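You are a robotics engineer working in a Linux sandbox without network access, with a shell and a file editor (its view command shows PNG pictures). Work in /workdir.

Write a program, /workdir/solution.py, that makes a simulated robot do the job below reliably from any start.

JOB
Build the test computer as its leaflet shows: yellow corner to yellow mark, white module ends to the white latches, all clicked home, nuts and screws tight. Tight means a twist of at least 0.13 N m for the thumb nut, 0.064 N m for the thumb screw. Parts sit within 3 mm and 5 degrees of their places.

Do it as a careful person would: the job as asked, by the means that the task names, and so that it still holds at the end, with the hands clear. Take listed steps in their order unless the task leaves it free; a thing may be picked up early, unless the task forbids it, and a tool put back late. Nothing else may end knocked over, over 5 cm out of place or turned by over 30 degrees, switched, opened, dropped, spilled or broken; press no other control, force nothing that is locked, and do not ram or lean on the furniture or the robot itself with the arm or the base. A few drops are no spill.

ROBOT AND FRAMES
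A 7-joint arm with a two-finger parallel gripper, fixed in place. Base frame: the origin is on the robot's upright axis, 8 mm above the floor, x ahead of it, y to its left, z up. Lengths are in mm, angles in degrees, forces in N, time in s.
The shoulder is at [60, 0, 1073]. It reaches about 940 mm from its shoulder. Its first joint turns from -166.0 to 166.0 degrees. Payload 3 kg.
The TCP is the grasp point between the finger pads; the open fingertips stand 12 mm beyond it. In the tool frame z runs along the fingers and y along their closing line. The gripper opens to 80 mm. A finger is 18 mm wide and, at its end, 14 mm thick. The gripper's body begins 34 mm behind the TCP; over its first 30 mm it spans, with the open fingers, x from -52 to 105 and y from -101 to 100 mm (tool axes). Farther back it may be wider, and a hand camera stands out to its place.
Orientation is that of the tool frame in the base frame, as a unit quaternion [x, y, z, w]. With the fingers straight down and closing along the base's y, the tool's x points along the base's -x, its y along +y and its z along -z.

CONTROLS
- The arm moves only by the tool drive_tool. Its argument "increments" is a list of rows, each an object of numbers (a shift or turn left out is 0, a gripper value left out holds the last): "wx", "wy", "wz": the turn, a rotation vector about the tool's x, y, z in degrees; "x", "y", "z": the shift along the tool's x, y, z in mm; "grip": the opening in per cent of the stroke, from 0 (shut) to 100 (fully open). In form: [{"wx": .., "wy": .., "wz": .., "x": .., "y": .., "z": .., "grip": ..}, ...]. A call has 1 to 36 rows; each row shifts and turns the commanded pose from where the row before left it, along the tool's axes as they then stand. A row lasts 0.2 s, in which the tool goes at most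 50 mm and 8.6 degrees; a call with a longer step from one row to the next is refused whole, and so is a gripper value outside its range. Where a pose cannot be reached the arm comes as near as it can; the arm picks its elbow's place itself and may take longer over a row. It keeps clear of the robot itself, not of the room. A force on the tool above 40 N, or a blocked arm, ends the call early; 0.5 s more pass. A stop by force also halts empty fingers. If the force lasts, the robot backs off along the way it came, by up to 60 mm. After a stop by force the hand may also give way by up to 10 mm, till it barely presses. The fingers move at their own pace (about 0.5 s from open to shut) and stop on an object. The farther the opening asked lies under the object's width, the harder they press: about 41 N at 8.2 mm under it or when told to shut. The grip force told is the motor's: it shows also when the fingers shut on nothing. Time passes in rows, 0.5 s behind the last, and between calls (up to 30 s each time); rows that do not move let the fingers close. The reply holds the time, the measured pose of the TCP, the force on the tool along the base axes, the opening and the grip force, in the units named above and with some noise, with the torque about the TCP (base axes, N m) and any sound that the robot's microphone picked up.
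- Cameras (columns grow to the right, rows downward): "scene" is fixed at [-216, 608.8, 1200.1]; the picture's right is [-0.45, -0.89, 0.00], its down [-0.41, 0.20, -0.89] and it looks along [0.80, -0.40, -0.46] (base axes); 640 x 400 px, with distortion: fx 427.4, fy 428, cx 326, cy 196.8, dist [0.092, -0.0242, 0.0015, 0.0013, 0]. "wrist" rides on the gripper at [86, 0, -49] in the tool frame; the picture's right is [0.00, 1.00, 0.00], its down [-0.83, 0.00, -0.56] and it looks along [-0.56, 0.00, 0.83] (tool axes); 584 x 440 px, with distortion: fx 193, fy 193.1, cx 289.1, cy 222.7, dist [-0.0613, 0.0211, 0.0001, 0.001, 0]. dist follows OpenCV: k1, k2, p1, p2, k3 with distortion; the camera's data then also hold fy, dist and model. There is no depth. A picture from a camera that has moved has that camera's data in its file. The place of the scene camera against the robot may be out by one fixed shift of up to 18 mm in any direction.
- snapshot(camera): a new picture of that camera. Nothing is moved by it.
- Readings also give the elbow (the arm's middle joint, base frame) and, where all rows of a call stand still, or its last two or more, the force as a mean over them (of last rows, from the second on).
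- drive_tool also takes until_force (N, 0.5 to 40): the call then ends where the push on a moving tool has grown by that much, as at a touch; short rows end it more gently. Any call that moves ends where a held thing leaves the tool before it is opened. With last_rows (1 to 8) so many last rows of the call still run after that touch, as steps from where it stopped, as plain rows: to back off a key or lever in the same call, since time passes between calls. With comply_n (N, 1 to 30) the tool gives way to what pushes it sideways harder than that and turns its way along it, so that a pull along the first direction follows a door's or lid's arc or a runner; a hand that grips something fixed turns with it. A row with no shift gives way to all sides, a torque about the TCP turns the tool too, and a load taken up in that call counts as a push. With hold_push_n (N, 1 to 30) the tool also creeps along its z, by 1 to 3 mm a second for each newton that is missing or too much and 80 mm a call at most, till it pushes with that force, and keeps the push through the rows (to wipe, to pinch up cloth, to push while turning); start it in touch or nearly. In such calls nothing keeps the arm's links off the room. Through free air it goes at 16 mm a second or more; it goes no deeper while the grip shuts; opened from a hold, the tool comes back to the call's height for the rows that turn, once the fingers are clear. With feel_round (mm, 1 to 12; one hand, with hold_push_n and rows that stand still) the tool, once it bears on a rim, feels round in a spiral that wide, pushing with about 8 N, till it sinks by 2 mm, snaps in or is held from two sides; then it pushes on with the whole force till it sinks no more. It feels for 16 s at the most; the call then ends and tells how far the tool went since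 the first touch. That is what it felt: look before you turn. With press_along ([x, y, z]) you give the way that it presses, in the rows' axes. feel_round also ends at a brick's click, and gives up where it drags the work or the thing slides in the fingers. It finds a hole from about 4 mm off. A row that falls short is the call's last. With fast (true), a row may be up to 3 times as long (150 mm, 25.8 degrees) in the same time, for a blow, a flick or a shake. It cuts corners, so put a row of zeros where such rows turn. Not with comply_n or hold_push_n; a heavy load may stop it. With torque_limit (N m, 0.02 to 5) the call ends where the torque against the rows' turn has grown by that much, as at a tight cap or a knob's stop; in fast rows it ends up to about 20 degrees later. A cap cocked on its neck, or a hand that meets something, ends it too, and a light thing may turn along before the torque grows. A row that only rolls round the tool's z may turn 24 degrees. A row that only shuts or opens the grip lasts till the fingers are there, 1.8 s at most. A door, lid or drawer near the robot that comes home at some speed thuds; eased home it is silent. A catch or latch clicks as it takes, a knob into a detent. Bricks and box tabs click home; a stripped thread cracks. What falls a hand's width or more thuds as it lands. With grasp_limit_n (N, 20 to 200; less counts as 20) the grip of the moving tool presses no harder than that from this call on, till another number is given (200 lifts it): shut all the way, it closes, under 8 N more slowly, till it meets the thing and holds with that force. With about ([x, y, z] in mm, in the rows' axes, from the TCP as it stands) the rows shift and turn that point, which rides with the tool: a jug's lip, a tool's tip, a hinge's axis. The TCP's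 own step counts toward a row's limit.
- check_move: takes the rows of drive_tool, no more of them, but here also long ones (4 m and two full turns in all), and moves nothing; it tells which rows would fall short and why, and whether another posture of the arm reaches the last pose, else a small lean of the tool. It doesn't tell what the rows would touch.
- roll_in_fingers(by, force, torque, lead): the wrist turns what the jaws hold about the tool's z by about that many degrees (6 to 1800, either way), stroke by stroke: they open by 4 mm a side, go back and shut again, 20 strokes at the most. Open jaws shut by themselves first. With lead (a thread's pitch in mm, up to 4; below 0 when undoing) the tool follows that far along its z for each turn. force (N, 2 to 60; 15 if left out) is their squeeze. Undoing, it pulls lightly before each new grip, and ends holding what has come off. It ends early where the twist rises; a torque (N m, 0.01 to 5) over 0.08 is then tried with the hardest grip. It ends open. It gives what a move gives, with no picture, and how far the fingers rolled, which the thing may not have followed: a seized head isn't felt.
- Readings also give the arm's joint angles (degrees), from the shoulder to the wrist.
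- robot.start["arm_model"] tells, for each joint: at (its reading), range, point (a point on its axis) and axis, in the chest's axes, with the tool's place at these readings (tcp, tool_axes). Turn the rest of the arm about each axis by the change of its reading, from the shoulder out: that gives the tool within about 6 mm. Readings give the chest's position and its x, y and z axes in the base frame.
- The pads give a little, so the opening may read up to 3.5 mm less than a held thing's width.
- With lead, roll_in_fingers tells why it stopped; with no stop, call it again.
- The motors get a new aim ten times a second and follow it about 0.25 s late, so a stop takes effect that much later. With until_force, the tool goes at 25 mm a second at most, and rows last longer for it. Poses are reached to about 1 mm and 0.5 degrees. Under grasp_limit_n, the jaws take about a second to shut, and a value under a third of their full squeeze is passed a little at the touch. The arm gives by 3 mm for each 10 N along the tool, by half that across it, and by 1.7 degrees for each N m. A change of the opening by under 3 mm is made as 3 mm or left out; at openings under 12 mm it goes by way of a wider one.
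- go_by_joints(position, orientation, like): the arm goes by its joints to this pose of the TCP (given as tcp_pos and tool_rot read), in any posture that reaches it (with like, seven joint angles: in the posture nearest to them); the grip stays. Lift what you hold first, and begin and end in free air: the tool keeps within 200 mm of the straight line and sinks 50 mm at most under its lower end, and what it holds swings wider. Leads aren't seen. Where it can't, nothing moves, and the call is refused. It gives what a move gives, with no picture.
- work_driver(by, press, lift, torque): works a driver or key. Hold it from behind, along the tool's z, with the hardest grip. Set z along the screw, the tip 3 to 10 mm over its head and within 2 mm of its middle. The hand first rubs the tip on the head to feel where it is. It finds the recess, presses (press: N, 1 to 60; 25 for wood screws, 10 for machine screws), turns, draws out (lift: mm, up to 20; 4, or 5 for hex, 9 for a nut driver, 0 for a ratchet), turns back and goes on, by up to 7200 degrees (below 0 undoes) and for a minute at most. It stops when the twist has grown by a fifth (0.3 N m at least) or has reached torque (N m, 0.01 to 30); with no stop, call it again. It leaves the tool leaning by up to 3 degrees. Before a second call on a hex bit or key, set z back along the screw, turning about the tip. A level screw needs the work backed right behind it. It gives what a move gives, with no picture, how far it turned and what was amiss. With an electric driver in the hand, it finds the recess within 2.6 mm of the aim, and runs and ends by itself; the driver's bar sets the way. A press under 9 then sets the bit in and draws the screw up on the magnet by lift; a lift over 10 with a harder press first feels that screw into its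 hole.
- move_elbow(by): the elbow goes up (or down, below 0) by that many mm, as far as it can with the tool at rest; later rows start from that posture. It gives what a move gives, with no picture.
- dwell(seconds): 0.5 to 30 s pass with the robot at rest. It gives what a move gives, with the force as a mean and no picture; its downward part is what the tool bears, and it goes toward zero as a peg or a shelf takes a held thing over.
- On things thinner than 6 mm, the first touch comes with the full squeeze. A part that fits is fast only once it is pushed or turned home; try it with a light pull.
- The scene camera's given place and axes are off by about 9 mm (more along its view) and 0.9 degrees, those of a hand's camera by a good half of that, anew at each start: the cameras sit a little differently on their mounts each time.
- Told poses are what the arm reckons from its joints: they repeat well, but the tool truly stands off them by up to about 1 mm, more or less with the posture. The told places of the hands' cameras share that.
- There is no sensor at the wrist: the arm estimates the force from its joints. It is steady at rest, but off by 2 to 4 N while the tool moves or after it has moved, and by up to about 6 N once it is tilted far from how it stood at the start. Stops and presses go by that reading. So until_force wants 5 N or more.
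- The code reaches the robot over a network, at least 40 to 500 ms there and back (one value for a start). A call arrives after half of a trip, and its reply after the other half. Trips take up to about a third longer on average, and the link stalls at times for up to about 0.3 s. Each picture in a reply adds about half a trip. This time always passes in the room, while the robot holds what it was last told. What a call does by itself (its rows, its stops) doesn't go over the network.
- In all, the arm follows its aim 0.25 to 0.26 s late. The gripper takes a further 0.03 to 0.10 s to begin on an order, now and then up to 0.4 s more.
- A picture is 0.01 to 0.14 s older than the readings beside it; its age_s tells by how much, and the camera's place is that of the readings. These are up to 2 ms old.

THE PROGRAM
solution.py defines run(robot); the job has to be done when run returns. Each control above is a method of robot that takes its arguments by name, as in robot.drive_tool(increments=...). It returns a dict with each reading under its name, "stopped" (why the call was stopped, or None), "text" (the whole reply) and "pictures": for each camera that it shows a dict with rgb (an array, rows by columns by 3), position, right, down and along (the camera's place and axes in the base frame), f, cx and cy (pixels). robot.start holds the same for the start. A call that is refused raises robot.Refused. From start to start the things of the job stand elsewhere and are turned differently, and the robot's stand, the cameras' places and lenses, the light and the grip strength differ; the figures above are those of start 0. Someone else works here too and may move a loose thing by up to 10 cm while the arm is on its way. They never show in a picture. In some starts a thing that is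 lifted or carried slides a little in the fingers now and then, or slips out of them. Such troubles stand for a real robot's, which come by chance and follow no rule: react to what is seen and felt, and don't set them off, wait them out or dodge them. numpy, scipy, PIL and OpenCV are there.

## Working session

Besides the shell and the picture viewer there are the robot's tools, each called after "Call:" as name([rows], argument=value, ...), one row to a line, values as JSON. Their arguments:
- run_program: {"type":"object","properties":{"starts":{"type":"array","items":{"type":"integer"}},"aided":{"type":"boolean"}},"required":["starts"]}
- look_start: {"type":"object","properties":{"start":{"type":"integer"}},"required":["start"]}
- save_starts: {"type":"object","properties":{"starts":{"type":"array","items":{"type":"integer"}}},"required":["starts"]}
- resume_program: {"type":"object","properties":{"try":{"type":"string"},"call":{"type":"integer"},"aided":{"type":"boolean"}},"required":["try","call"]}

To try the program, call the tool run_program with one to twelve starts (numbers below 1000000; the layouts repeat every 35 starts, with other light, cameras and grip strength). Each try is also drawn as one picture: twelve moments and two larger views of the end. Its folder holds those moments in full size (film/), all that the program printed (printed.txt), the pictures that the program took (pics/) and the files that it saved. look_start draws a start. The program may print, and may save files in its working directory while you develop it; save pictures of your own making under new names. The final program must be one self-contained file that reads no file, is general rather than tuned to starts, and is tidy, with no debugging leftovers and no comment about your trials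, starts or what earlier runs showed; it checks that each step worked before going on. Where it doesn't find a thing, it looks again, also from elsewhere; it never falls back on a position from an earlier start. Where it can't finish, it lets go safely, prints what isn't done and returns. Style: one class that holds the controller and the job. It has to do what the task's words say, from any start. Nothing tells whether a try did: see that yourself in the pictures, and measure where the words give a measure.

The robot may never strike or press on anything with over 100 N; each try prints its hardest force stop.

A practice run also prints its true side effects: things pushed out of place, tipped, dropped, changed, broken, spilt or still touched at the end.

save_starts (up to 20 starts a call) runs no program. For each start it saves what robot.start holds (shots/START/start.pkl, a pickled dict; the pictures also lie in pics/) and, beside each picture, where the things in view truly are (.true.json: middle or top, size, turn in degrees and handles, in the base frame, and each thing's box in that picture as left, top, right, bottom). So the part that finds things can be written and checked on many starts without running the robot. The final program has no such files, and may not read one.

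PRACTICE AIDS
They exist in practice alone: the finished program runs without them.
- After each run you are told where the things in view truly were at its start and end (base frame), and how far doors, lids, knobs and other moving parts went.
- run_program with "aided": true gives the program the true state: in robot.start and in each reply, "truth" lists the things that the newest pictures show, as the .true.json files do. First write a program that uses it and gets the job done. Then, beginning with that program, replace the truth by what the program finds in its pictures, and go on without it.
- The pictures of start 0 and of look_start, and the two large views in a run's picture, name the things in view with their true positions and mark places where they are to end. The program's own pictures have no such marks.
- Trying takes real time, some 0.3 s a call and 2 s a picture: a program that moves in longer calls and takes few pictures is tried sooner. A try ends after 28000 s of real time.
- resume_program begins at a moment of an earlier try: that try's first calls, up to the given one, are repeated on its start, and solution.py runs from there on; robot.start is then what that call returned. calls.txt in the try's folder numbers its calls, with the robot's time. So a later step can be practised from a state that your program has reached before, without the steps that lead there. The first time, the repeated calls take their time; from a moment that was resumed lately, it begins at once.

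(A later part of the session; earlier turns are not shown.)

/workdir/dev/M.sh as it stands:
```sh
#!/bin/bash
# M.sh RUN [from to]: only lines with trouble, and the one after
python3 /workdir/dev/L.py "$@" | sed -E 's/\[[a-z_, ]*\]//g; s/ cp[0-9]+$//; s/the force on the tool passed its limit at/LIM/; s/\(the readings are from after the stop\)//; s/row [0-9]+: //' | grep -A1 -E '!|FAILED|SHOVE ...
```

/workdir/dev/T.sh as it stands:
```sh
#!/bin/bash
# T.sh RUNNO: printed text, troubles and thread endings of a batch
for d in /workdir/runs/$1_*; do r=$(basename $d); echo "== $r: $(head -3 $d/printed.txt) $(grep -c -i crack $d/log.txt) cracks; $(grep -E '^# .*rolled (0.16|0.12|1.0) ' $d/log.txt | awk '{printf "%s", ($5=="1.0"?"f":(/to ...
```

Call:
run_program(starts=[246,248,250,251,253,254,255,256,257,258])

```text
start 246: the program ran to its end; ended at 2626 s after 1220 calls; force stops 0; side effects: none; picture: runs/053_start246/film.png
truly, at the start (base frame, mm): processor middle [591.0, 95.0, 764.0], turned -63.0 degrees; heat sink middle [811.0, 59.0, 769.0], turned -55.0 degrees; thumb nut middle [721.0, 350.0, 758.0], turned 97.0 degrees; thumb nut middle [812.0, 164.0, 758.0], turned -132.0 degrees; cooler fan middle [667.0, 22.0, 757.0], turned -52.0 degrees; long memory module middle [706.0, 240.0, 774.0], turned -42.0 degrees; long memory module middle [725.0, 223.0, 774.0], turned -42.0 degrees; long memory module middle [745.0, 206.0, 774.0], turned -42.0 degrees; long memory module middle [764.0, 189.0, 774.0], turned -42.0 degrees; graphics card middle [391.0, 494.0, 764.0], turned 51.0 degrees; network card middle [395.0, 635.0, 789.0], turned -54.0 degrees; sound card middle [365.0, 669.0, 789.0], turned -54.0 degrees; thumb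 screw middle [295.0, 500.0, 756.0], turned 96.0 degrees; thumb screw middle [263.0, 400.0, 756.0], turned 72.0 degrees; thumb screw middle [221.0, 442.0, 756.0], turned 164.0 degrees; boot stick middle [628.0, -23.0, 776.0], turned -49.0 degrees
truly, at the end (base frame, mm): heat sink middle [524.0, 288.0, 799.0], turned 131.0 degrees; thumb nut middle [564.0, 321.0, 800.0], turned -30.0 degrees; thumb nut middle [485.0, 253.0, 800.0], turned -145.0 degrees; cooler fan middle [524.0, 288.0, 822.0], turned 131.0 degrees; long memory module middle [484.0, 334.0, 793.0], turned -49.0 degrees; long memory module middle [565.0, 240.0, 793.0], turned -49.0 degrees; long memory module middle [579.0, 223.0, 793.0], turned -49.0 degrees; long memory module middle [469.0, 350.0, 793.0], turned -49.0 degrees; graphics card middle [497.0, 416.0, 808.0], turned -49.0 degrees; network card middle [481.0, 452.0, 808.0], turned -49.0 degrees; sound card middle [451.0, 479.0, 808.0], turned -49.0 degrees; thumb screw middle [556.0, 464.0, 847.0], turned -76.0 degrees; thumb screw middle [530.0, 494.0, 847.0], turned -24.0 degrees; thumb screw middle [504.0, 524.0, 847.0], turned -29.0 degrees; boot stick middle [452.0, 225.0, 798.0], turned 131.0 degrees; mainboard test frame middle [499.0, 338.0, 795.0], turned -49.0 degrees

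start 248: the program ran to its end; ended at 2796 s after 1344 calls; force stops 0; side effects: none; picture: runs/053_start248/film.png
truly, at the start (base frame, mm): processor middle [570.0, 79.0, 752.0], turned -28.0 degrees; heat sink middle [850.0, 149.0, 757.0], turned -25.0 degrees; thumb nut middle [631.0, 175.0, 746.0], turned 31.0 degrees; thumb nut middle [685.0, -34.0, 746.0], turned 21.0 degrees; cooler fan middle [753.0, 12.0, 745.0], turned -124.0 degrees; long memory module middle [702.0, 263.0, 762.0], turned -30.0 degrees; long memory module middle [725.0, 250.0, 762.0], turned -30.0 degrees; long memory module middle [747.0, 237.0, 762.0], turned -30.0 degrees; long memory module middle [770.0, 224.0, 762.0], turned -30.0 degrees; graphics card middle [388.0, 569.0, 752.0], turned 137.0 degrees; network card middle [326.0, 609.0, 777.0], turned -43.0 degrees; sound card middle [289.0, 636.0, 777.0], turned -43.0 degrees; thumb screw middle [291.0, 488.0, 744.0], turned -152.0 degrees; thumb screw middle [197.0, 574.0, 744.0], turned 52.0 degrees; thumb screw middle [327.0, 271.0, 744.0], turned 49.0 degrees; boot stick middle [640.0, 31.0, 764.0], turned -33.0 degrees
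truly, at the end (base frame, mm): heat sink middle [515.0, 303.0, 787.0], turned 137.0 degrees; thumb nut middle [479.0, 266.0, 788.0], turned -171.0 degrees; thumb nut middle [550.0, 342.0, 789.0], turned 62.0 degrees; cooler fan middle [515.0, 303.0, 811.0], turned -43.0 degrees; long memory module middle [469.0, 346.0, 781.0], turned -43.0 degrees; long memory module middle [453.0, 361.0, 781.0], turned -43.0 degrees; long memory module middle [576.0, 247.0, 781.0], turned -43.0 degrees; long memory module middle [560.0, 262.0, 781.0], turned -43.0 degrees; graphics card middle [473.0, 429.0, 796.0], turned -43.0 degrees; network card middle [453.0, 463.0, 796.0], turned -43.0 degrees; sound card middle [421.0, 487.0, 796.0], turned -43.0 degrees; thumb screw middle [498.0, 511.0, 836.0], turned -18.0 degrees; thumb screw middle [468.0, 538.0, 836.0], turned -38.0 degrees; thumb screw middle [527.0, 483.0, 836.0], turned 2.0 degrees; boot stick middle [450.0, 234.0, 786.0], turned 137.0 degrees; mainboard test frame middle [484.0, 351.0, 783.0], turned -43.0 degrees

start 250: the program ran to its end; ended at 6342 s after 2717 calls; force stops 2, the hardest at 62 N; side effects: none; picture: runs/053_start250/film.png
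truly, at the start (base frame, mm): processor middle [560.0, -115.0, 750.0], turned -64.0 degrees; heat sink middle [915.0, -41.0, 756.0], turned 59.0 degrees; thumb nut middle [620.0, -150.0, 744.0], turned -89.0 degrees; thumb nut middle [593.0, -270.0, 744.0], turned 110.0 degrees; cooler fan middle [776.0, -193.0, 743.0], turned 62.0 degrees; long memory module middle [698.0, 36.0, 760.0], turned -57.0 degrees; long memory module middle [713.0, 14.0, 760.0], turned -57.0 degrees; long memory module middle [727.0, -8.0, 760.0], turned -57.0 degrees; long memory module middle [741.0, -30.0, 760.0], turned -57.0 degrees; graphics card middle [433.0, 397.0, 776.0], turned -56.0 degrees; network card middle [417.0, 332.0, 747.0], turned 124.0 degrees; sound card middle [316.0, 463.0, 748.0], turned 124.0 degrees; thumb screw middle [347.0, 107.0, 742.0], turned -58.0 degrees; thumb screw middle [318.0, 367.0, 742.0], turned -123.0 degrees; thumb screw middle [234.0, 265.0, 742.0], turned 86.0 degrees; boot stick middle [580.0, -209.0, 762.0], turned -54.0 degrees
truly, at the end (base frame, mm): heat sink middle [543.0, 82.0, 785.0], turned 126.0 degrees; thumb nut middle [586.0, 112.0, 787.0], turned -21.0 degrees; thumb nut middle [502.0, 51.0, 787.0], turned -122.0 degrees; cooler fan middle [543.0, 82.0, 809.0], turned -54.0 degrees; long memory module middle [508.0, 131.0, 779.0], turned -54.0 degrees; long memory module middle [581.0, 31.0, 779.0], turned -54.0 degrees; long memory module middle [594.0, 14.0, 779.0], turned -54.0 degrees; long memory module middle [495.0, 149.0, 779.0], turned -54.0 degrees; graphics card middle [528.0, 212.0, 795.0], turned -54.0 degrees; network card middle [515.0, 249.0, 795.0], turned -54.0 degrees; sound card middle [487.0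, 279.0, 794.0], turned -54.0 degrees; thumb screw middle [543.0, 320.0, 834.0], turned 4.0 degrees; thumb screw middle [618.0, 334.0, 742.0], turned -172.0 degrees; boot stick middle [580.0, -209.0, 762.0], turned -54.0 degrees; mainboard test frame middle [523.0, 134.0, 781.0], turned -54.0 degrees; card holder middle [397.0, 425.0, 745.0], turned -56.0 degrees
truly, parts that move: mailer right inner wall turns from 90 (shut) to 0 (open) degrees: -0 at the start, -0 to -0 on the way, -0 at the end; mailer right front ear turns from 90 (shut) to 0 (open) degrees: -0 at the start, -0 to -0 on the way, -0 at the end
Not finished (the thumb screw cannot be reached). Still to do: tighten a thumb screw, fit a thumb screw, fit a thumb screw, fit a boot stick.

start 251: the program ran to its end; ended at 3011 s after 1397 calls; force stops 1, the hardest at 43 N; side effects: none; picture: runs/053_start251/film.png
truly, at the start (base frame, mm): processor middle [543.0, 33.0, 747.0], turned -65.0 degrees; heat sink middle [777.0, 16.0, 752.0], turned -129.0 degrees; thumb nut middle [777.0, 240.0, 740.0], turned 81.0 degrees; thumb nut middle [879.0, 141.0, 740.0], turned 47.0 degrees; cooler fan middle [684.0, -63.0, 739.0], turned 51.0 degrees; long memory module middle [635.0, 183.0, 756.0], turned -47.0 degrees; long memory module middle [653.0, 164.0, 756.0], turned -47.0 degrees; long memory module middle [671.0, 145.0, 756.0], turned -47.0 degrees; long memory module middle [689.0, 126.0, 756.0], turned -47.0 degrees; graphics card middle [345.0, 559.0, 772.0], turned -53.0 degrees; network card middle [115.0, 355.0, 737.0], turned 153.0 degrees; sound card middle [296.0, 634.0, 772.0], turned -53.0 degrees; thumb screw middle [231.0, 449.0, 738.0], turned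 -14.0 degrees; thumb screw middle [282.0, 425.0, 738.0], turned -145.0 degrees; thumb screw middle [124.0, 540.0, 738.0], turned -83.0 degrees; boot stick middle [626.0, 4.0, 759.0], turned -16.0 degrees
truly, at the end (base frame, mm): heat sink middle [485.0, 247.0, 781.0], turned 139.0 degrees; thumb nut middle [520.0, 285.0, 783.0], turned -2.0 degrees; thumb nut middle [452.0, 207.0, 783.0], turned -109.0 degrees; cooler fan middle [485.0, 247.0, 805.0], turned 139.0 degrees; long memory module middle [549.0, 191.0, 775.0], turned -41.0 degrees; long memory module middle [439.0, 287.0, 775.0], turned -41.0 degrees; long memory module middle [533.0, 206.0, 775.0], turned -41.0 degrees; long memory module middle [422.0, 301.0, 775.0], turned -41.0 degrees; graphics card middle [440.0, 370.0, 791.0], turned -41.0 degrees; network card middle [418.0, 403.0, 791.0], turned -41.0 degrees; sound card middle [385.0, 425.0, 791.0], turned -41.0 degrees; thumb screw middle [430.0, 478.0, 830.0], turned 13.0 degrees; thumb screw middle [461.0, 452.0, 830.0], turned 26.0 degrees; thumb screw middle [491.0, 426.0, 830.0], turned -14.0 degrees; boot stick middle [424.0, 174.0, 780.0], turned -41.0 degrees; mainboard test frame middle [453.0, 292.0, 778.0], turned -41.0 degrees

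start 253: the program ran to its end; ended at 3100 s after 1419 calls; force stops 0; side effects: none; picture: runs/053_start253/film.png
truly, at the start (base frame, mm): processor middle [505.0, 161.0, 758.0], turned -7.0 degrees; heat sink middle [819.0, 277.0, 763.0], turned -7.0 degrees; thumb nut middle [595.0, 54.0, 752.0], turned -156.0 degrees; thumb nut middle [427.0, 190.0, 752.0], turned -8.0 degrees; cooler fan middle [695.0, 153.0, 751.0], turned -17.0 degrees; long memory module middle [591.0, 276.0, 768.0], turned -31.0 degrees; long memory module middle [613.0, 263.0, 768.0], turned -31.0 degrees; long memory module middle [635.0, 249.0, 768.0], turned -31.0 degrees; long memory module middle [657.0, 236.0, 768.0], turned -31.0 degrees; graphics card middle [271.0, 678.0, 783.0], turned -30.0 degrees; network card middle [237.0, 710.0, 783.0], turned -30.0 degrees; sound card middle [196.0, 728.0, 783.0], turned -30.0 degrees; thumb screw middle [38.0, 556.0, 750.0], turned -159.0 degrees; thumb screw middle [256.0, 537.0, 750.0], turned 179.0 degrees; boot stick middle [622.0, 99.0, 770.0], turned -34.0 degrees; mainboard test frame middle [411.0, 404.0, 789.0], turned -34.0 degrees
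truly, at the end (base frame, mm): heat sink middle [448.0, 362.0, 793.0], turned -34.0 degrees; thumb nut middle [419.0, 319.0, 795.0], turned -90.0 degrees; thumb nut middle [478.0, 405.0, 794.0], turned 171.0 degrees; cooler fan middle [448.0, 362.0, 817.0], turned 146.0 degrees; long memory module middle [397.0, 397.0, 787.0], turned -34.0 degrees; long memory module middle [379.0, 409.0, 787.0], turned -34.0 degrees; long memory module middle [518.0, 314.0, 787.0], turned -34.0 degrees; long memory module middle [500.0, 327.0, 787.0], turned -34.0 degrees; graphics card middle [389.0, 480.0, 802.0], turned -34.0 degrees; network card middle [364.0, 510.0, 802.0], turned -34.0 degrees; sound card middle [328.0, 528.0, 802.0], turned -34.0 degrees; thumb screw middle [434.0, 541.0, 842.0], turned -69.0 degrees; thumb screw middle [368.0, 586.0, 842.0], turned -4.0 degrees; thumb screw middle [401.0, 564.0, 842.0], turned 35.0 degrees; boot stick middle [395.0, 283.0, 792.0], turned -34.0 degrees; mainboard test frame middle [411.0, 404.0, 789.0], turned -34.0 degrees
truly, parts that move: mailer right inner wall turns from 90 (shut) to 0 (open) degrees: -0 at the start, -0 to -0 on the way, -0 at the end

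start 254: the program ran to its end; ended at 3069 s after 1339 calls; force stops 0; side effects: none; picture: runs/053_start254/film.png
truly, at the start (base frame, mm): processor middle [531.0, -13.0, 749.0], turned -29.0 degrees; heat sink middle [867.0, 99.0, 755.0], turned -81.0 degrees; thumb nut middle [601.0, 409.0, 743.0], turned 12.0 degrees; thumb nut middle [708.0, -142.0, 743.0], turned -43.0 degrees; cooler fan middle [751.0, -66.0, 742.0], turned -101.0 degrees; long memory module middle [639.0, 163.0, 759.0], turned -51.0 degrees; long memory module middle [656.0, 142.0, 759.0], turned -51.0 degrees; long memory module middle [672.0, 122.0, 759.0], turned -51.0 degrees; long memory module middle [688.0, 102.0, 759.0], turned -51.0 degrees; graphics card middle [448.0, 561.0, 745.0], turned 111.0 degrees; network card middle [152.0, 497.0, 743.0], turned 163.0 degrees; sound card middle [453.0, 654.0, 740.0], turned -4.0 degrees; thumb screw middle [278.0, 404.0, 741.0], turned 24.0 degrees; thumb screw middle [188.0, 324.0, 741.0], turned 77.0 degrees; thumb screw middle [397.0, 479.0, 741.0], turned -96.0 degrees; boot stick middle [696.0, -5.0, 761.0], turned -40.0 degrees
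truly, at the end (base frame, mm): heat sink middle [492.0, 226.0, 784.0], turned -48.0 degrees; thumb nut middle [532.0, 261.0, 786.0], turned -24.0 degrees; thumb nut middle [455.0, 192.0, 786.0], turned -133.0 degrees; cooler fan middle [492.0, 226.0, 808.0], turned -48.0 degrees; long memory module middle [550.0, 164.0, 778.0], turned -48.0 degrees; long memory module middle [437.0, 289.0, 778.0], turned -48.0 degrees; long memory module middle [535.0, 180.0, 778.0], turned -48.0 degrees; long memory module middle [452.0, 272.0, 778.0], turned -48.0 degrees; graphics card middle [464.0, 355.0, 794.0], turned -48.0 degrees; network card middle [447.0, 391.0, 794.0], turned -48.0 degrees; sound card middle [417.0, 417.0, 793.0], turned -48.0 degrees; thumb screw middle [495.0, 434.0, 833.0], turned 11.0 degrees; thumb screw middle [469.0, 464.0, 833.0], turned 23.0 degrees; thumb screw middle [522.0, 404.0, 833.0], turned 6.0 degrees; boot stick middle [423.0, 163.0, 783.0], turned -48.0 degrees; mainboard test frame middle [467.0, 277.0, 780.0], turned -48.0 degrees

start 255: the program ran to its end; ended at 3049 s after 1302 calls; force stops 0; side effects: none; picture: runs/053_start255/film.png
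truly, at the start (base frame, mm): processor middle [514.0, -87.0, 750.0], turned -73.0 degrees; heat sink middle [778.0, -121.0, 756.0], turned -124.0 degrees; thumb nut middle [666.0, -175.0, 744.0], turned 4.0 degrees; thumb nut middle [897.0, 37.0, 744.0], turned 13.0 degrees; cooler fan middle [623.0, -77.0, 743.0], turned -46.0 degrees; long memory module middle [696.0, 52.0, 760.0], turned -54.0 degrees; long memory module middle [711.0, 31.0, 760.0], turned -54.0 degrees; long memory module middle [726.0, 10.0, 760.0], turned -54.0 degrees; long memory module middle [742.0, -11.0, 760.0], turned -54.0 degrees; graphics card middle [424.0, 416.0, 776.0], turned -56.0 degrees; network card middle [408.0, 459.0, 776.0], turned -56.0 degrees; sound card middle [457.0, 565.0, 747.0], turned 2.0 degrees; thumb screw middle [518.0, 465.0, 742.0], turned 135.0 degrees; thumb screw middle [226.0, 323.0, 742.0], turned 36.0 degrees; thumb screw middle [322.0, 389.0, 742.0], turned -145.0 degrees; boot stick middle [543.0, -164.0, 763.0], turned -46.0 degrees
truly, at the end (base frame, mm): heat sink middle [522.0, 119.0, 785.0], turned -56.0 degrees; thumb nut middle [478.0, 90.0, 787.0], turned 147.0 degrees; thumb nut middle [564.0, 148.0, 787.0], turned 24.0 degrees; cooler fan middle [522.0, 119.0, 809.0], turned -57.0 degrees; long memory module middle [555.0, 67.0, 779.0], turned -56.0 degrees; long memory module middle [486.0, 171.0, 779.0], turned -56.0 degrees; long memory module middle [474.0, 189.0, 779.0], turned -56.0 degrees; long memory module middle [567.0, 49.0, 779.0], turned -56.0 degrees; graphics card middle [510.0, 251.0, 795.0], turned -56.0 degrees; network card middle [499.0, 288.0, 795.0], turned -56.0 degrees; sound card middle [473.0, 319.0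, 795.0], turned -56.0 degrees; thumb screw middle [531.0, 357.0, 834.0], turned 48.0 degrees; thumb screw middle [575.0, 291.0, 834.0], turned -4.0 degrees; thumb screw middle [553.0, 324.0, 834.0], turned -6.0 degrees; boot stick middle [442.0, 66.0, 784.0], turned -56.0 degrees; mainboard test frame middle [502.0, 173.0, 781.0], turned -56.0 degrees
truly, parts that move: mailer right inner wall turns from 90 (shut) to 0 (open) degrees: -0 at the start, -0 to -0 on the way, -0 at the end; mailer right front ear turns from 90 (shut) to 0 (open) degrees: -0 at the start, -0 to -0 on the way, -0 at the end

start 256: the program ran to its end; ended at 2879 s after 1253 calls; force stops 0; side effects: none; picture: runs/053_start256/film.png
truly, at the start (base frame, mm): processor middle [574.0, 71.0, 745.0], turned -58.0 degrees; heat sink middle [910.0, 244.0, 751.0], turned -104.0 degrees; thumb nut middle [721.0, 371.0, 739.0], turned -118.0 degrees; thumb nut middle [869.0, 23.0, 739.0], turned 127.0 degrees; cooler fan middle [699.0, 42.0, 738.0], turned -50.0 degrees; long memory module middle [695.0, 260.0, 755.0], turned -37.0 degrees; long memory module middle [715.0, 244.0, 755.0], turned -37.0 degrees; long memory module middle [736.0, 229.0, 755.0], turned -37.0 degrees; long memory module middle [757.0, 213.0, 755.0], turned -37.0 degrees; graphics card middle [373.0, 576.0, 771.0], turned -50.0 degrees; network card middle [353.0, 617.0, 771.0], turned -50.0 degrees; sound card middle [320.0, 648.0, 771.0], turned -50.0 degrees; thumb screw middle [296.0, 477.0, 737.0], turned 144.0 degrees; thumb screw middle [84.0, 465.0, 737.0], turned 23.0 degrees; thumb screw middle [199.0, 511.0, 737.0], turned 99.0 degrees; boot stick middle [641.0,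 141.0, 758.0], turned -32.0 degrees
truly, at the end (base frame, mm): heat sink middle [513.0, 288.0, 780.0], turned 143.0 degrees; thumb nut middle [545.0, 330.0, 782.0], turned 178.0 degrees; thumb nut middle [483.0, 246.0, 782.0], turned -88.0 degrees; cooler fan middle [513.0, 288.0, 804.0], turned -37.0 degrees; long memory module middle [564.0, 251.0, 774.0], turned -37.0 degrees; long memory module middle [465.0, 325.0, 774.0], turned -37.0 degrees; long memory module middle [447.0, 338.0, 774.0], turned -37.0 degrees; long memory module middle [582.0, 238.0, 774.0], turned -37.0 degrees; graphics card middle [460.0, 408.0, 790.0], turned -37.0 degrees; network card middle [436.0, 439.0, 790.0], turned -36.0 degrees; sound card middle [401.0, 459.0, 790.0], turned -37.0 degrees; thumb screw middle [507.0, 468.0, 829.0], turned 3.0 degrees; thumb screw middle [443.0, 515.0, 829.0], turned 6.0 degrees; thumb screw middle [475.0, 491.0, 829.0], turned 14.0 degrees; boot stick middle [458.0, 212.0, 779.0], turned 143.0 degrees; mainboard test frame middle [479.0, 332.0, 776.0], turned -37.0 degrees

start 257: the program ran to its end; ended at 3116 s after 1390 calls; force stops 0; side effects: none; picture: runs/053_start257/film.png
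truly, at the start (base frame, mm): processor middle [531.0, 191.0, 748.0], turned -44.0 degrees; heat sink middle [775.0, 316.0, 754.0], turned -32.0 degrees; thumb nut middle [656.0, 196.0, 742.0], turned 20.0 degrees; thumb nut middle [635.0, 95.0, 742.0], turned -18.0 degrees; cooler fan middle [700.0, 131.0, 741.0], turned -116.0 degrees; long memory module middle [563.0, 334.0, 758.0], turned -29.0 degrees; long memory module middle [585.0, 321.0, 758.0], turned -29.0 degrees; long memory module middle [608.0, 308.0, 758.0], turned -29.0 degrees; long memory module middle [631.0, 295.0, 758.0], turned -29.0 degrees; graphics card middle [318.0, 693.0, 774.0], turned -44.0 degrees; network card middle [66.0, 544.0, 741.0], turned -111.0 degrees; sound card middle [257.0, 759.0, 774.0], turned -44.0 degrees; thumb screw middle [108.0, 641.0, 740.0], turned -75.0 degrees; thumb screw middle [240.0, 359.0, 740.0], turned -156.0 degrees; thumb screw middle [163.0, 429.0, 740.0], turned 94.0 degrees; boot stick middle [605.0, 154.0, 761.0], turned -49.0 degrees
truly, at the end (base frame, mm): heat sink middle [442.0, 417.0, 783.0], turned 143.0 degrees; thumb nut middle [473.0, 460.0, 785.0], turned -83.0 degrees; thumb nut middle [410.0, 377.0, 785.0], turned 162.0 degrees; cooler fan middle [442.0, 417.0, 807.0], turned 143.0 degrees; long memory module middle [392.0, 456.0, 777.0], turned -37.0 degrees; long memory module middle [491.0, 381.0, 777.0], turned -37.0 degrees; long memory module middle [374.0, 469.0, 777.0], turned -37.0 degrees; long memory module middle [508.0, 368.0, 777.0], turned -37.0 degrees; graphics card middle [388.0, 539.0, 793.0], turned -37.0 degrees; network card middle [364.0, 570.0, 793.0], turned -37.0 degrees; sound card middle [330.0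, 591.0, 793.0], turned -37.0 degrees; thumb screw middle [436.0, 598.0, 832.0], turned -3.0 degrees; thumb screw middle [372.0, 646.0, 832.0], turned 0.0 degrees; thumb screw middle [404.0, 622.0, 832.0], turned -32.0 degrees; boot stick middle [384.0, 342.0, 782.0], turned 143.0 degrees; mainboard test frame middle [406.0, 463.0, 779.0], turned -37.0 degrees

start 258: the program ran to its end; ended at 2637 s after 1396 calls; force stops 2, the hardest at 42 N; side effects: pc memory on the floor; picture: runs/053_start258/film.png
truly, at the start (base frame, mm): processor middle [614.0, -59.0, 751.0], turned -80.0 degrees; heat sink middle [858.0, -47.0, 757.0], turned -59.0 degrees; thumb nut middle [758.0, -117.0, 745.0], turned -115.0 degrees; thumb nut middle [858.0, 157.0, 745.0], turned 102.0 degrees; cooler fan middle [794.0, -177.0, 744.0], turned 149.0 degrees; long memory module middle [717.0, 64.0, 761.0], turned -54.0 degrees; long memory module middle [732.0, 43.0, 761.0], turned -54.0 degrees; long memory module middle [747.0, 22.0, 761.0], turned -54.0 degrees; long memory module middle [763.0, 1.0, 761.0], turned -54.0 degrees; graphics card middle [500.0, 480.0, 777.0], turned -55.0 degrees; network card middle [483.0, 523.0, 777.0], turned -55.0 degrees; sound card middle [588.0, 665.0, 742.0], turned 135.0 degrees; thumb screw middle [364.0, 443.0, 743.0], turned 153.0 degrees; thumb screw middle [418.0, 157.0, 743.0], turned -97.0 degrees; thumb screw middle [407.0, 368.0, 743.0], turned -26.0 degrees; boot stick middle [663.0, -104.0, 764.0], turned -52.0 degrees
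truly, at the end (base frame, mm): heat sink middle [591.0, 180.0, 786.0], turned -55.0 degrees; thumb nut middle [548.0, 151.0, 788.0], turned 86.0 degrees; thumb nut middle [633.0, 211.0, 788.0], turned 55.0 degrees; cooler fan middle [591.0, 180.0, 810.0], turned 125.0 degrees; long memory module middle [626.0, 130.0, 780.0], turned -55.0 degrees; long memory module middle [542.0, 249.0, 780.0], turned -55.0 degrees; long memory module middle [267.0, -78.0, 30.0], turned -16.0 degrees; long memory module middle [555.0, 230.0, 780.0], turned -55.0 degrees; graphics card middle [500.0, 480.0, 777.0], turned -55.0 degrees; network card middle [483.0, 523.0, 777.0], turned -55.0 degrees; sound card middle [588.0, 665.0, 742.0], turned 135.0 degrees; thumb screw middle [364.0, 443.0, 743.0], turned 153.0 degrees; thumb screw middle [418.0, 157.0, 743.0], turned -97.0 degrees; thumb screw middle [407.0, 368.0, 743.0], turned -26.0 degrees; boot stick middle [663.0, -104.0, 764.0], turned -52.0 degrees; mainboard test frame middle [570.0, 234.0, 782.0], turned -55.0 degrees
truly, parts that move: mailer right inner wall turns from 90 (shut) to 0 (open) degrees: -0 at the start, -0 to -0 on the way, -0 at the end
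Not finished (the memory module was not found). Still to do: fit a memory module, fit a sound card, fit a network card, fit a graphics card, fit a thumb screw, fit a thumb screw, fit a thumb screw, fit a boot stick.
```

```bash
cd /workdir; bash dev/T.sh 053
```

```text
== 053_start246:  0 cracks; .SffSffSffSffSffSffSff
832:gfx2.04@-224,45,-6 MOVE544(7,90,68;-90,0,90)->-281,-159 h1.08 837:! the force on the tool changed by as much as was asked
848:gfx1.91@-224,45,-6 MOVE549(14,78,27;0,-90,0)->-281,-159 h3.51 c1.1/1.5 856:SLID0.0
== 053_start248:  0 cracks; .SffSffSffSffSffSffSff
== 053_start250: Not finished (the thumb screw cannot be reached). Still to do: tighten a thumb screw, fit a thumb screw, fit a thumb screw, fit a boot stick. 0 cracks; .SffSffSff
18:scene 0.41 [-17.3 12.7 3.8] ypr [-0.3 0. 0.2] 54:STOCK  63:cpu3.16@247,-106,-9 FIT69(0,0,11;0,0,180)->55,-5 h3.82 c36.4/37.5 70:! the held thing left the tool
80:cpu3.3@241,-105,-8 FIT70(0,0,11;180,0,180)->55,-5 h1.24 c36.4/37.5 97:p1e(0.2,-0.3,0.1) I3.21(-0.3,0.0,-0.1)
653:mod0.85@253,93,-16 FIT30(0,0,42;-90,0,180)->-29,-5 h4.73 c5.6/6 659:! the held thing left the tool
670:mod0.89@257,106,-16 FIT31(0,0,42;90,0,180)->-29,-5 h3.33 c5.7/6 696:p0e(0.1,-0.1,3.2) 699:SLID0.0 710:p0e(-0.4,-0.9,6.6) 730:p0e(0.3,-0.3,1.0) 742:! the mod did not click 
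752:mod0.77@280,92,-16 761:mod3.43@-29,8,10 770:mod3.41@-29,8,10 RESCUE911(-8,-48,25;90,0,106)->358,-35 h3.96 c30.2/31.5
1372:screw1.45@-198,-32,-15 FIT94(-9,0,21;180,46,180)->-98,135 h2.03 c12.7/13.5 1417:p13e(-2.4,-1.3,0.7) 1422:! the force on the tool changed by as much as was asked
1433:screw1.68@-136,204,-15 1443:screw1.43@-135,206,-15 1453:screw1.05@-44,-157,-15 MOVE296(-9,-2,12;116,0,90)->318,-48 1453:WAY 9 1454:SHORT 18 row 2, 3, 4, 5, 6, 7, 8, 9, 10, 14, 15, 16, 17, 18 (joi
1499:screw1.38@318,-48,-15 FIT77(-9,0,21;180,46,180)->-98,135 h2.07 c12.7/13.5 1543:p13e(-2.7,-1.6,1.3) 1548:! the force on the tool changed by as much as was asked
1560:screw1.66@-135,207,-15 1569:screw1.05@-116,102,18 1578:screw0.85@-22,176,-15 1587:screw1.21@36,209,-15 1606:screw1.42@36,209,-15 1606:SHOVE screw False 124 [ 44. -12.] 79 [ 38.4 230.4 20.2] ypr [
1621:screw1.42@55,201,-16 1621:SHOVE screw False 96 [-44. -12.] 79 [104.5 219.2 16.6] ypr [ -81.5 4.8 -153.6]
1636:screw1.5@14,193,-15 1636:SHOVE screw False 56 [ 44. -12.] 80 [ 24.2 198.5 4.5] ypr [-107.1 -2.2 -167.7] 1639:! the force on the tool changed by as much as was asked
1650:screw1.46@-135,207,-15 1659:screw1.37@15,194,-15 1659:SHOVE screw False 74 [ 44. -12.] 79 [ 21. 207.5 11.9] ypr [ -95.5 1. -158.5] 1662:! the force on the tool changed by as much as was asked
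1673:screw1.59@-136,206,-15 1683:screw1.3@15,194,-15 1683:SHOVE screw False 91 [ 44. -12.] 71 [ 13.2 216. 15.2] ypr [ -82.5 1.1 -152.8]
1698:screw1.23@45,200,-15 1698:SHOVE screw False 121 [ 40. -23.] 80 [ 55.6 208.8 9.4] ypr [-107.2 3.6 -170.4]
1713:screw1.38@66,184,-15 MOVE287(-9,0,18;180,-64,0)->213,-29 h1.46 1717:! the force on the tool changed by as much as was asked
1728:screw1.59@-136,206,-15 1737:screw1.27@64,183,-15 MOVE332(-9,0,18;180,-64,0)->213,-29 h2.01 1742:! the force on the tool changed by as much as was asked
1753:screw1.54@-135,207,-15 1753:SHOVE screw False 260 [46. 0.] 78 [-191.6 217.7 3.3] ypr [-116.5 -4.1 176.5]
1768:screw1.78@-101,203,-15 1777:screw1.33@64,183,-15 MOVE392(-9,0,18;180,-64,0)->213,-29 1779:! LIM 62 N 
1790:screw1.43@-101,203,-15 1799:screw1.27@65,184,-15 1799:SHOVE screw False 46 [46. 0.] 79 [ 78.3 195.2 4.4] ypr [ -90.1 -2. -167.1]
1814:screw1.26@98,194,-15 1814:SHOVE screw False 71 [ 44. -12.] 79 [111.7 199.5 6.7] ypr [-105.7 1.3 -171.4]
1830:screw1.28@120,201,-15 MOVE471(-9,0,10;180,-55,0)->351,114 h1.67 c12.3/13.8
1861:screw1.33@351,114,-15 FIT74(-9,0,22;180,41,180)->-98,135 h2.22 c12.7/13.5 1907:p13e(-2.6,-1.3,1.7) 1912:! the force on the tool changed by as much as was asked
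1923:screw1.36@-101,203,-15 1932:screw1.02@-116,102,18 1941:screw1.3@-72,169,-15 1950:screw1.05@-106,150,39 1968:screw0.94@-13,201,-14 1978:screw1.14@-98,148,-15 1987:screw1.88@-99,146,-16 1987:SHOVE 
2002:screw0.0@None 2020:screw1.25@-125,156,-15 2020:SHOVE screw False 238 [-44. 12.] 79 [-70.9 156.8 22.1] ypr [-100.4 -23.2 -155.5]
2035:screw0.0@-161,164,-15 2053:screw1.01@-164,153,3 2053:SHOVE screw False 223 [-46. -0.] 77 [-86.3 161.3 28.9] ypr [-101.7 -23.8 -151.2]
2069:screw1.08@-127,148,-14 2078:screw1.16@-183,247,-15 2087:screw1.11@-127,155,-15 2105:screw1.22@-127,154,-15 2105:SHOVE screw False 179 [-46. -0.] 80 [-160.4 164.8 6.8] ypr [-91.9 -23.6 174.8]
2120:screw0.0@-164,156,-15 2138:screw1.13@-32,143,-15 2148:screw0.99@-72,236,-14 2157:screw0.99@-135,152,-16 2211:screw1.27@-134,152,-15 2220:screw0.91@-134,151,-15 2220:SHOVE screw False 446 [-46. -0
2236:screw1.43@-158,151,-14 2236:SHOVE screw False 269 [-44. 12.] 79 [-187.6 150.9 8.9] ypr [-84.2 -22. 173.1]
2251:screw1.33@-158,151,-14 2260:screw1.23@-158,150,-14 2260:SHOVE screw False 154 [12. 44.] 74 [-201. 92.4 9.1] ypr [-13.6 -46.5 165.8]
2275:screw1.37@-150,185,-15 MOVE308(-9,1,21;-163,39,-154)->-213,175 h1.37 c12.7/17.0
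2305:screw1.22@-213,178,-15 FIT74(-9,0,22;180,41,180)->-98,135 h1.66 c12.7/13.5 2316:SLID0.0 2583:! the screw did not go home 
2600:screw1.75@219,-31,-16 2609:screw1.81@220,-30,-16 MOVE154(-6,0,19;180,-90,0)->213,-29 h1.17 c12.7/13.8
2637:screw1.75@214,-28,-15 FIT77(-9,0,21;180,46,180)->-98,135 h2.45 c12.7/13.5 2680:p13e(-2.1,-1.2,1.4) 2685:! the force on the tool changed by as much as was asked
2696:screw1.43@-61,189,-15 2705:screw1.37@-102,203,-14 2714:screw1.24@-102,203,-15 2714:DEAD END the screw cannot be reached ['next_move']
2715:GIVE UP Traceback (most recent call last): 2717:END [, , , , , , [('screw', (-98.0, 135.0, 64.7)), ('screw', (-58.0, 135.0, 64.7))], [('stick', (5
# 1462 t=3234 GO HOME
# 2714 t=6306 DEAD END the thumb screw cannot be reached ['next_move']
== 053_start251:  0 cracks; .SffSffSffSffSffSffSff
303:nut1.9@362,83,-13 FIT103(-7,0,25;180,41,180)->55,47 h1.91 c16.7/17.7 309:! the held thing left the tool
320:nut1.73@364,83,-13 FIT151(-7,0,25;180,41,180)->55,47 h1.9 c16.7/17.7 345:p2e(-0.5,-0.1,4.6) I1.61(0.1,0.0,-0.7)
r T r r T r r T r r I2.06(-0.9,-0.2,-0.5) 487:fan1.75@406,-111,-22 FIT65(0,0,15;-90,0,180)->54,-5 h0.0 490:! the fan is not where it was 
I2.08(0.1,-0.0,-0.2) 509:fan1.42@476,-128,-22 518:fan1.78@476,-128,-22 FIT65(0,0,15;-90,0,180)->54,-5 h1.28 c59.4/60 <snap> 542:p2e(0.1,-0.7,0.1) I1.33(0.0,-0.1,0.2)
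753:snd1.1@-344,145,-16 FIT30(0,0,55;-90,0,180)->-138,45 h0.8 c1.6/1.6 763:! the held thing left the tool
773:snd1.98@-195,76,-7 782:snd2.0@-195,76,-7 MOVE586(-16,78,54;0,-75,180)->280,-157 h1.96 c0.7/1.5 793:SLID0.0
1167:screw1.67@-402,-26,-15 MOVE275(-9,0,18;180,-64,0)->-260,-8 h0.0 1171:! the screw is not where it was 
1181:screw1.83@-402,-26,-15 MOVE334(-9,0,18;180,-64,0)->-260,-8 h0.0 c12.8/13.8
1204:! the arm fell short 
1206:SHORT 6 row 1, 2, 3, 5 (joint 5, 6 at its end (1 is at the shoulder); short by 5.0 mm and 4.0 degrees;  1207:SHORT 6 row 1, 3, 5 (row 1: joint 5, 6 at its end (1 is at the shoulder); short by 20.
T r r T r r T r r T r r 1323:stick1.83@319,-97,-17 FIT34(0,0,40;0,0,180)->55,-100 h3.55 1328:! LIM 43 N 
<thud> 1339:stick0.0@319,-97,39 1357:stick1.53@283,-79,-22 FIT34(0,0,40;180,0,180)->55,-100 h2.36 c8.6/8.4 <snap> 1383:p2e(-0.1,0.2,1.4) I2.37(-0.2,-0.9,1.9)
# 1214 t=2515 GO HOME
== 053_start253:  0 cracks; .SffSffSffSffSff.SffSff
362:nut1.48@-300,4,-13 FIT156(-7,0,25;180,46,180)->55,47 h2.08 c16.4/17.7 375:SHORT 17 row 4, 5, 6, 7, 8, 9, 10, 11, 12, 13, 14, 15, 16 (joint 5, 6 at its end (1 is at the shoulder) 376:SHORT 17 row 4
431:SHORT 5 row 2, 3, 4, 5 (joint 5, 6 at its end (1 is at the shoulder); short by 9.0 mm and 6.0 degrees;  432:SHORT 5 row 2, 3, 4, 5 (row 2: joint 5, 6 at its end (1 is at the shoulder); short by 8.
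480:nut1.23@-222,104,-13 MOVE370(-6,2,15;-104,0,-90)->-300,2 h2.39 c29.6/30.0
1230:screw1.5@-402,-86,-14 MOVE193(-6,0,12;-90,-0,-90)->-284,-12 h0.0 1233:! the screw is not where it was 
1243:screw1.31@-485,-21,-15 1252:screw1.23@-485,-23,-15 MOVE396(-9,-2,13;128,-14,79)->-248,25 h1.13 c24.8/26.4
# 380 t=754 GO HOME
# 436 t=803 GO HOME
== 053_start254:  0 cracks; .SffSffSff.SffSffSffSff
== 053_start255:  0 cracks; .SffSffSffSffSffSffSff
== 053_start256:  0 cracks; .SffSffSffSffSffSffSff
107:sink2.68@399,194,-22 MOVE540(31,0,39;180,-45,167)->405,60 h3.55 c58.9/56 120:! the force on the tool changed by as much as was asked
136:sink3.53@420,60,-22 145:sink2.53@420,60,-22 FIT42(0,0,31;180,0,180)->55,-5 h2.37 c55.9/56 170:p1e(0.0,-0.4,-0.2) I1.82(-0.3,-0.7,-0.3)
191:nut2.11@174,169,-13 MOVE226(-7,0,20;180,-64,0)->364,10 h0.0 194:! the nut is not where it was 
204:nut1.44@483,-3,-14 MOVE207(-7,0,20;180,-64,0)->379,10 h1.28 c16.9/17.6
== 053_start257:  0 cracks; .SffSff.SffSffSffSffSff
181:nut1.25@478,22,-13 FIT110(-7,0,25;180,41,180)->55,-57 h2.13 c16.6/17.7 187:! the held thing left the tool
198:nut1.35@477,23,-13 FIT170(-7,0,25;180,41,180)->55,-57 h1.96 c16.6/17.7 221:p2e(0.4,0.2,4.5) I1.21(-0.2,0.2,-0.7)
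354:nut1.05@362,23,-13 FIT93(-7,0,25;180,41,180)->55,47 h1.97 c16.6/17.7 364:! the held thing left the tool
374:nut0.98@126,21,15 MOVE366(-7,-2,15;127,0,90)->349,100 h1.48 c24.4/30.0 383:! the arm fell short 
399:nut1.2@379,24,-13 MOVE167(-6,0,22;180,-76,0)->361,21 h1.62 c16.4/17.6
427:nut1.13@361,21,-13 FIT92(-7,0,25;180,41,180)->55,47 h1.67 c16.6/17.7 <thud> 437:! the held thing left the tool
447:nut0.97@419,76,9 456:nut0.82@418,76,8 MOVE341(-7,0,14;0,45,0)->350,100 h0.58 c16.4/17.6
== 053_start258: Not finished (the memory module was not found). Still to do: fit a memory module, fit a sound card, fit a network card, fit a graphics card, fit a thumb screw, fit a thumb screw, fit a thumb screw, fit a boot stick. 0 cracks; .SffSffSff
107:sink3.12@396,80,-22 FIT43(0,0,31;180,0,180)->55,-5 h0.01 110:! the sink is not where it was 
120:sink3.59@387,166,-22 129:sink2.7@388,165,-22 MOVE434(-2,0,31;0,-45,-173)->-450,-90 h2.25 c58.2/56
690:mod0.83@275,30,-16 FIT31(0,0,42;-90,0,180)->-29,-5 h5.05 c5.7/6 696:! the held thing left the tool
707:mod0.76@278,44,-16 FIT31(0,0,42;90,0,180)->-29,-5 h3.68 c5.7/6 733:p0e(0.0,-0.6,2.7) 736:SLID0.0 752:p0e(-0.2,-2.2,2.5) 764:! the mod did not click 
774:mod0.84@249,30,-16 783:mod1.97@-28,7,8 FIT34(0,0,42;90,0,180)->-29,-5 h3.99 787:! the force on the tool changed by as much as was asked
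799:mod0.81@249,30,-16 808:mod2.35@-29,7,9 FIT62(0,0,42;-90,0,180)->-29,-5 h4.3 813:! the force on the tool changed by as much as was asked
824:mod0.93@249,30,-16 833:mod2.37@-28,7,9 833:SHOVE mod False 228 [-12. -44.] 75 [-29.9 44.8 26.6] ypr [ 164.1 2.9 -179.4] 837:! the force on the tool changed by as much as was asked
848:mod1.97@-31,-14,10 FIT36(0,0,42;90,0,180)->-29,-5 h3.8 852:! the force on the tool changed by as much as was asked
863:mod0.86@249,30,-16 872:mod2.12@-30,-14,9 FIT65(0,0,42;-90,0,180)->-29,-5 h4.32 876:! the force on the tool changed by as much as was asked
887:mod1.12@251,30,-22 896:mod2.25@-30,-14,9 FIT95(0,0,42;90,0,180)->-29,-5 h3.58 900:! the force on the tool changed by as much as was asked
911:mod0.89@252,30,-22 920:mod2.11@-30,-14,9 920:SHOVE mod False 267 [-12. -44.] 49 [ 6.5 81.6 38.2] ypr [ -70.6 -0.2 -160.7]
935:mod1.74@-31,-48,10 FIT246(0,-3,40;90,-30,180)->-29,-5 h3.13 940:! the force on the tool changed by as much as was asked
951:mod1.96@-30,-48,9 FIT180(0,-2,42;-90,15,180)->-29,-5 h3.3 955:! the force on the tool changed by as much as was asked
967:mod1.43@251,30,-22 976:mod1.92@-30,-47,9 FIT215(0,-2,42;90,-15,180)->-29,-5 h3.64 980:! the force on the tool changed by as much as was asked
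991:mod0.79@252,30,-22 1000:mod1.95@-30,-48,9 FIT188(0,0,42;90,0,180)->-29,-5 h3.49 1004:! the force on the tool changed by as much as was asked
1016:mod0.83@252,30,-22 1025:mod2.13@-30,-48,9 1025:SHOVE mod True 161 [-23. -40.] 0 [-16.3 -24.9 58.8] ypr [ 87.7 -0.1 171. ]
1041:mod2.07@-31,-52,10 1050:mod1.67@-32,-52,10 FIT418(0,-3,40;-90,30,180)->-29,-5 1053:! LIM 42 N 
1065:mod1.38@251,30,-22 1074:mod1.84@-32,-52,10 FIT414(0,-3,40;90,-30,180)->-29,-5 h3.23 1079:! LIM 42 N 
1090:mod1.78@-30,-52,9 FIT360(0,-2,42;-90,15,180)->-29,-5 h3.6 1094:! the force on the tool changed by as much as was asked
1107:mod2.14@-30,-52,9 RESCUE771(0,49,44;-90,-30,180)->-414,-79 h4.11 c5.7/6.0
1189:mod4.5@-432,-107,-18 1198:mod4.23@-432,-107,-18 MOVE320(-10,0,19;90,0,90)->138,-174 h5.16 c37.0/38 1208:! the held thing left the tool
1218:mod2.05@83,-209,-19 1227:mod1.51@82,-209,-19 MOVE303(10,0,19;-90,0,90)->240,-168 h2.35 c37.0/38 <thud> 1237:! the held thing left the tool <thud, thud>
1247:mod0.01@80,-154,14 1301:DEAD END the mod was not found ['next_move']
1394:GIVE UP Traceback (most recent call last): 1396:END [, , , , [('mod', (139.0, -5.0, 3.0))], [('snd', (-138.0, 45.0, 3.0)), ('net', (-98.0, 45.0, 3.0))
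# 1301 t=2531 DEAD END the memory module was not found ['next_move']
# 1347 t=2580 DEAD END the memory module was not found ['next_move']
# 1393 t=2630 DEAD END the memory module was not found ['next_move']
```

```bash
cd /workdir; awk '$1=="#" && $2>=1380 && $2<=1424' runs/053_start250/log.txt | sed -E 's/ypr \[[^]]*\]//; s/ T \[.*//' | cut -c1-210; awk '$1=="#" && $2>=1900 && $2<=1912' runs/053_start250/log.txt | sed -E 's/ypr \[[^]]*\]//; s/ T \[.*//' | cut -c1-150; grep -E "INSPECT (network|sound|graph|thumb screw)" runs/053_start250/log.txt; awk '$2=="snapshot" && $1>=1385 && $1<=1430 {print $1}' runs/053_start250/log.txt
```

```text
# 1381 t=3052 in hand thumb screw 12.7 False [(0.34, '0.1 0.2 0.1d'), (0.35, '0.1 0.2 0.1d')]  was 
# 1384 t=3057 in hand thumb screw 12.7 False [(0.42, '0.1 0.2 -0.0d'), (0.42, '0.2 0.3 -0.1d')]  was 
# 1384 t=3057 base 0.07 [-0.18 -0.11  0.1 ]
# 1387 t=3063 CHECKPOINT over thumb screw
# 1388 t=3063 in hand thumb screw 12.7 False [(0.38, '0.1 0.0 0.0d'), (0.39, '0.2 0.1 -0.1d')]  was 
# 1388 t=3063 base 0.12 [-0.02 -0.48  0.42]
# 1390 t=3069 touch [-0.4  6.2  6.2]  F [-1.09, -0.95, 3.09]
# 1392 t=3074 touch [-0.1  0.   6. ]  F [-2.67, -1.2, 3.97]
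# 1394 t=3078 touch [-1.5  0.1  6. ]  F [-1.24, -0.6, 6.53]
# 1396 t=3083 touch [ 0.9 -0.2  5.9]  F [-3.36, -1.43, 5.41]
# 1398 t=3087 touch [-2.4 -0.1  6. ]  F [-1.0, -1.01, 5.66]
# 1400 t=3092 touch [ 1.7 -0.4  5.9]  F [-2.53, -1.88, 5.47]
# 1402 t=3096 touch [-0.3 -0.9  6. ]  F [-1.61, -2.6, 6.23]
# 1404 t=3101 touch [-0.1  1.1  6. ]  F [-3.24, -2.25, 5.04]
# 1406 t=3105 touch [-1.1 -1.3  5.8]  F [-0.96, -2.97, 6.38]
# 1408 t=3110 touch [-1.2  0.9  5.9]  F [-0.59, -1.48, 6.66]
# 1410 t=3114 touch [ 0.9 -1.2  6. ]  F [-1.22, -1.04, 6.59]
# 1412 t=3119 touch [0.8 1.3 5.9]  F [-1.94, -1.42, 6.48]
# 1416 t=3127 touch [-2.3 -1.3  0.7]  F [-1.73, -0.45, 5.42]
# 1417 t=3128 eased [-2.4 -1.3  0.7]  F [-0.32, 0.17, 1.0]
# 1422 t=3140 MISHAP stopped in row 9: the force on the tool changed by as much as was asked; the commanded pose now lies on the row's line, as far along as the tool got ['carry_out', 'screw_down', 'approach', 
# 1424 t=3143 CHECKPOINT move done
# 1900 t=4541 touch [ 1.  -1.3  6.1]  F [-1.78, -2.09, 5.74]
# 1902 t=4545 touch [0.5 0.7 6.2]  F [1.17, 1.34, 5.38]
# 1906 t=4553 touch [-2.6 -1.3  1.6]  F [3.02, 1.74, 5.58]
# 1907 t=4554 eased [-2.6 -1.3  1.7]  F [2.08, 0.24, 1.92]
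# 1912 t=4566 MISHAP stopped in row 8: the force on the tool changed by as much as was asked; the commanded pose now lies on the row's line, as far al
# 1073 t=2329 INSPECT graphics card 1.76 [ 0.1 -0.1 -0.3] ypr [-0.3 -0.8  0.3] 
# 1150 t=2472 INSPECT network card 2.19 [0.6 0.1 0.3] ypr [ 0.1 -0.5 -0. ] 
# 1255 t=2660 INSPECT sound card 2.09 [0.4 0.4 0.3] ypr [-0.1 -0.1 -0. ] 
# 1334 t=2962 INSPECT thumb screw 1.06 [ 0.1 -0.1 -0.9] ypr [-0.   0.1 -0.4] 
```

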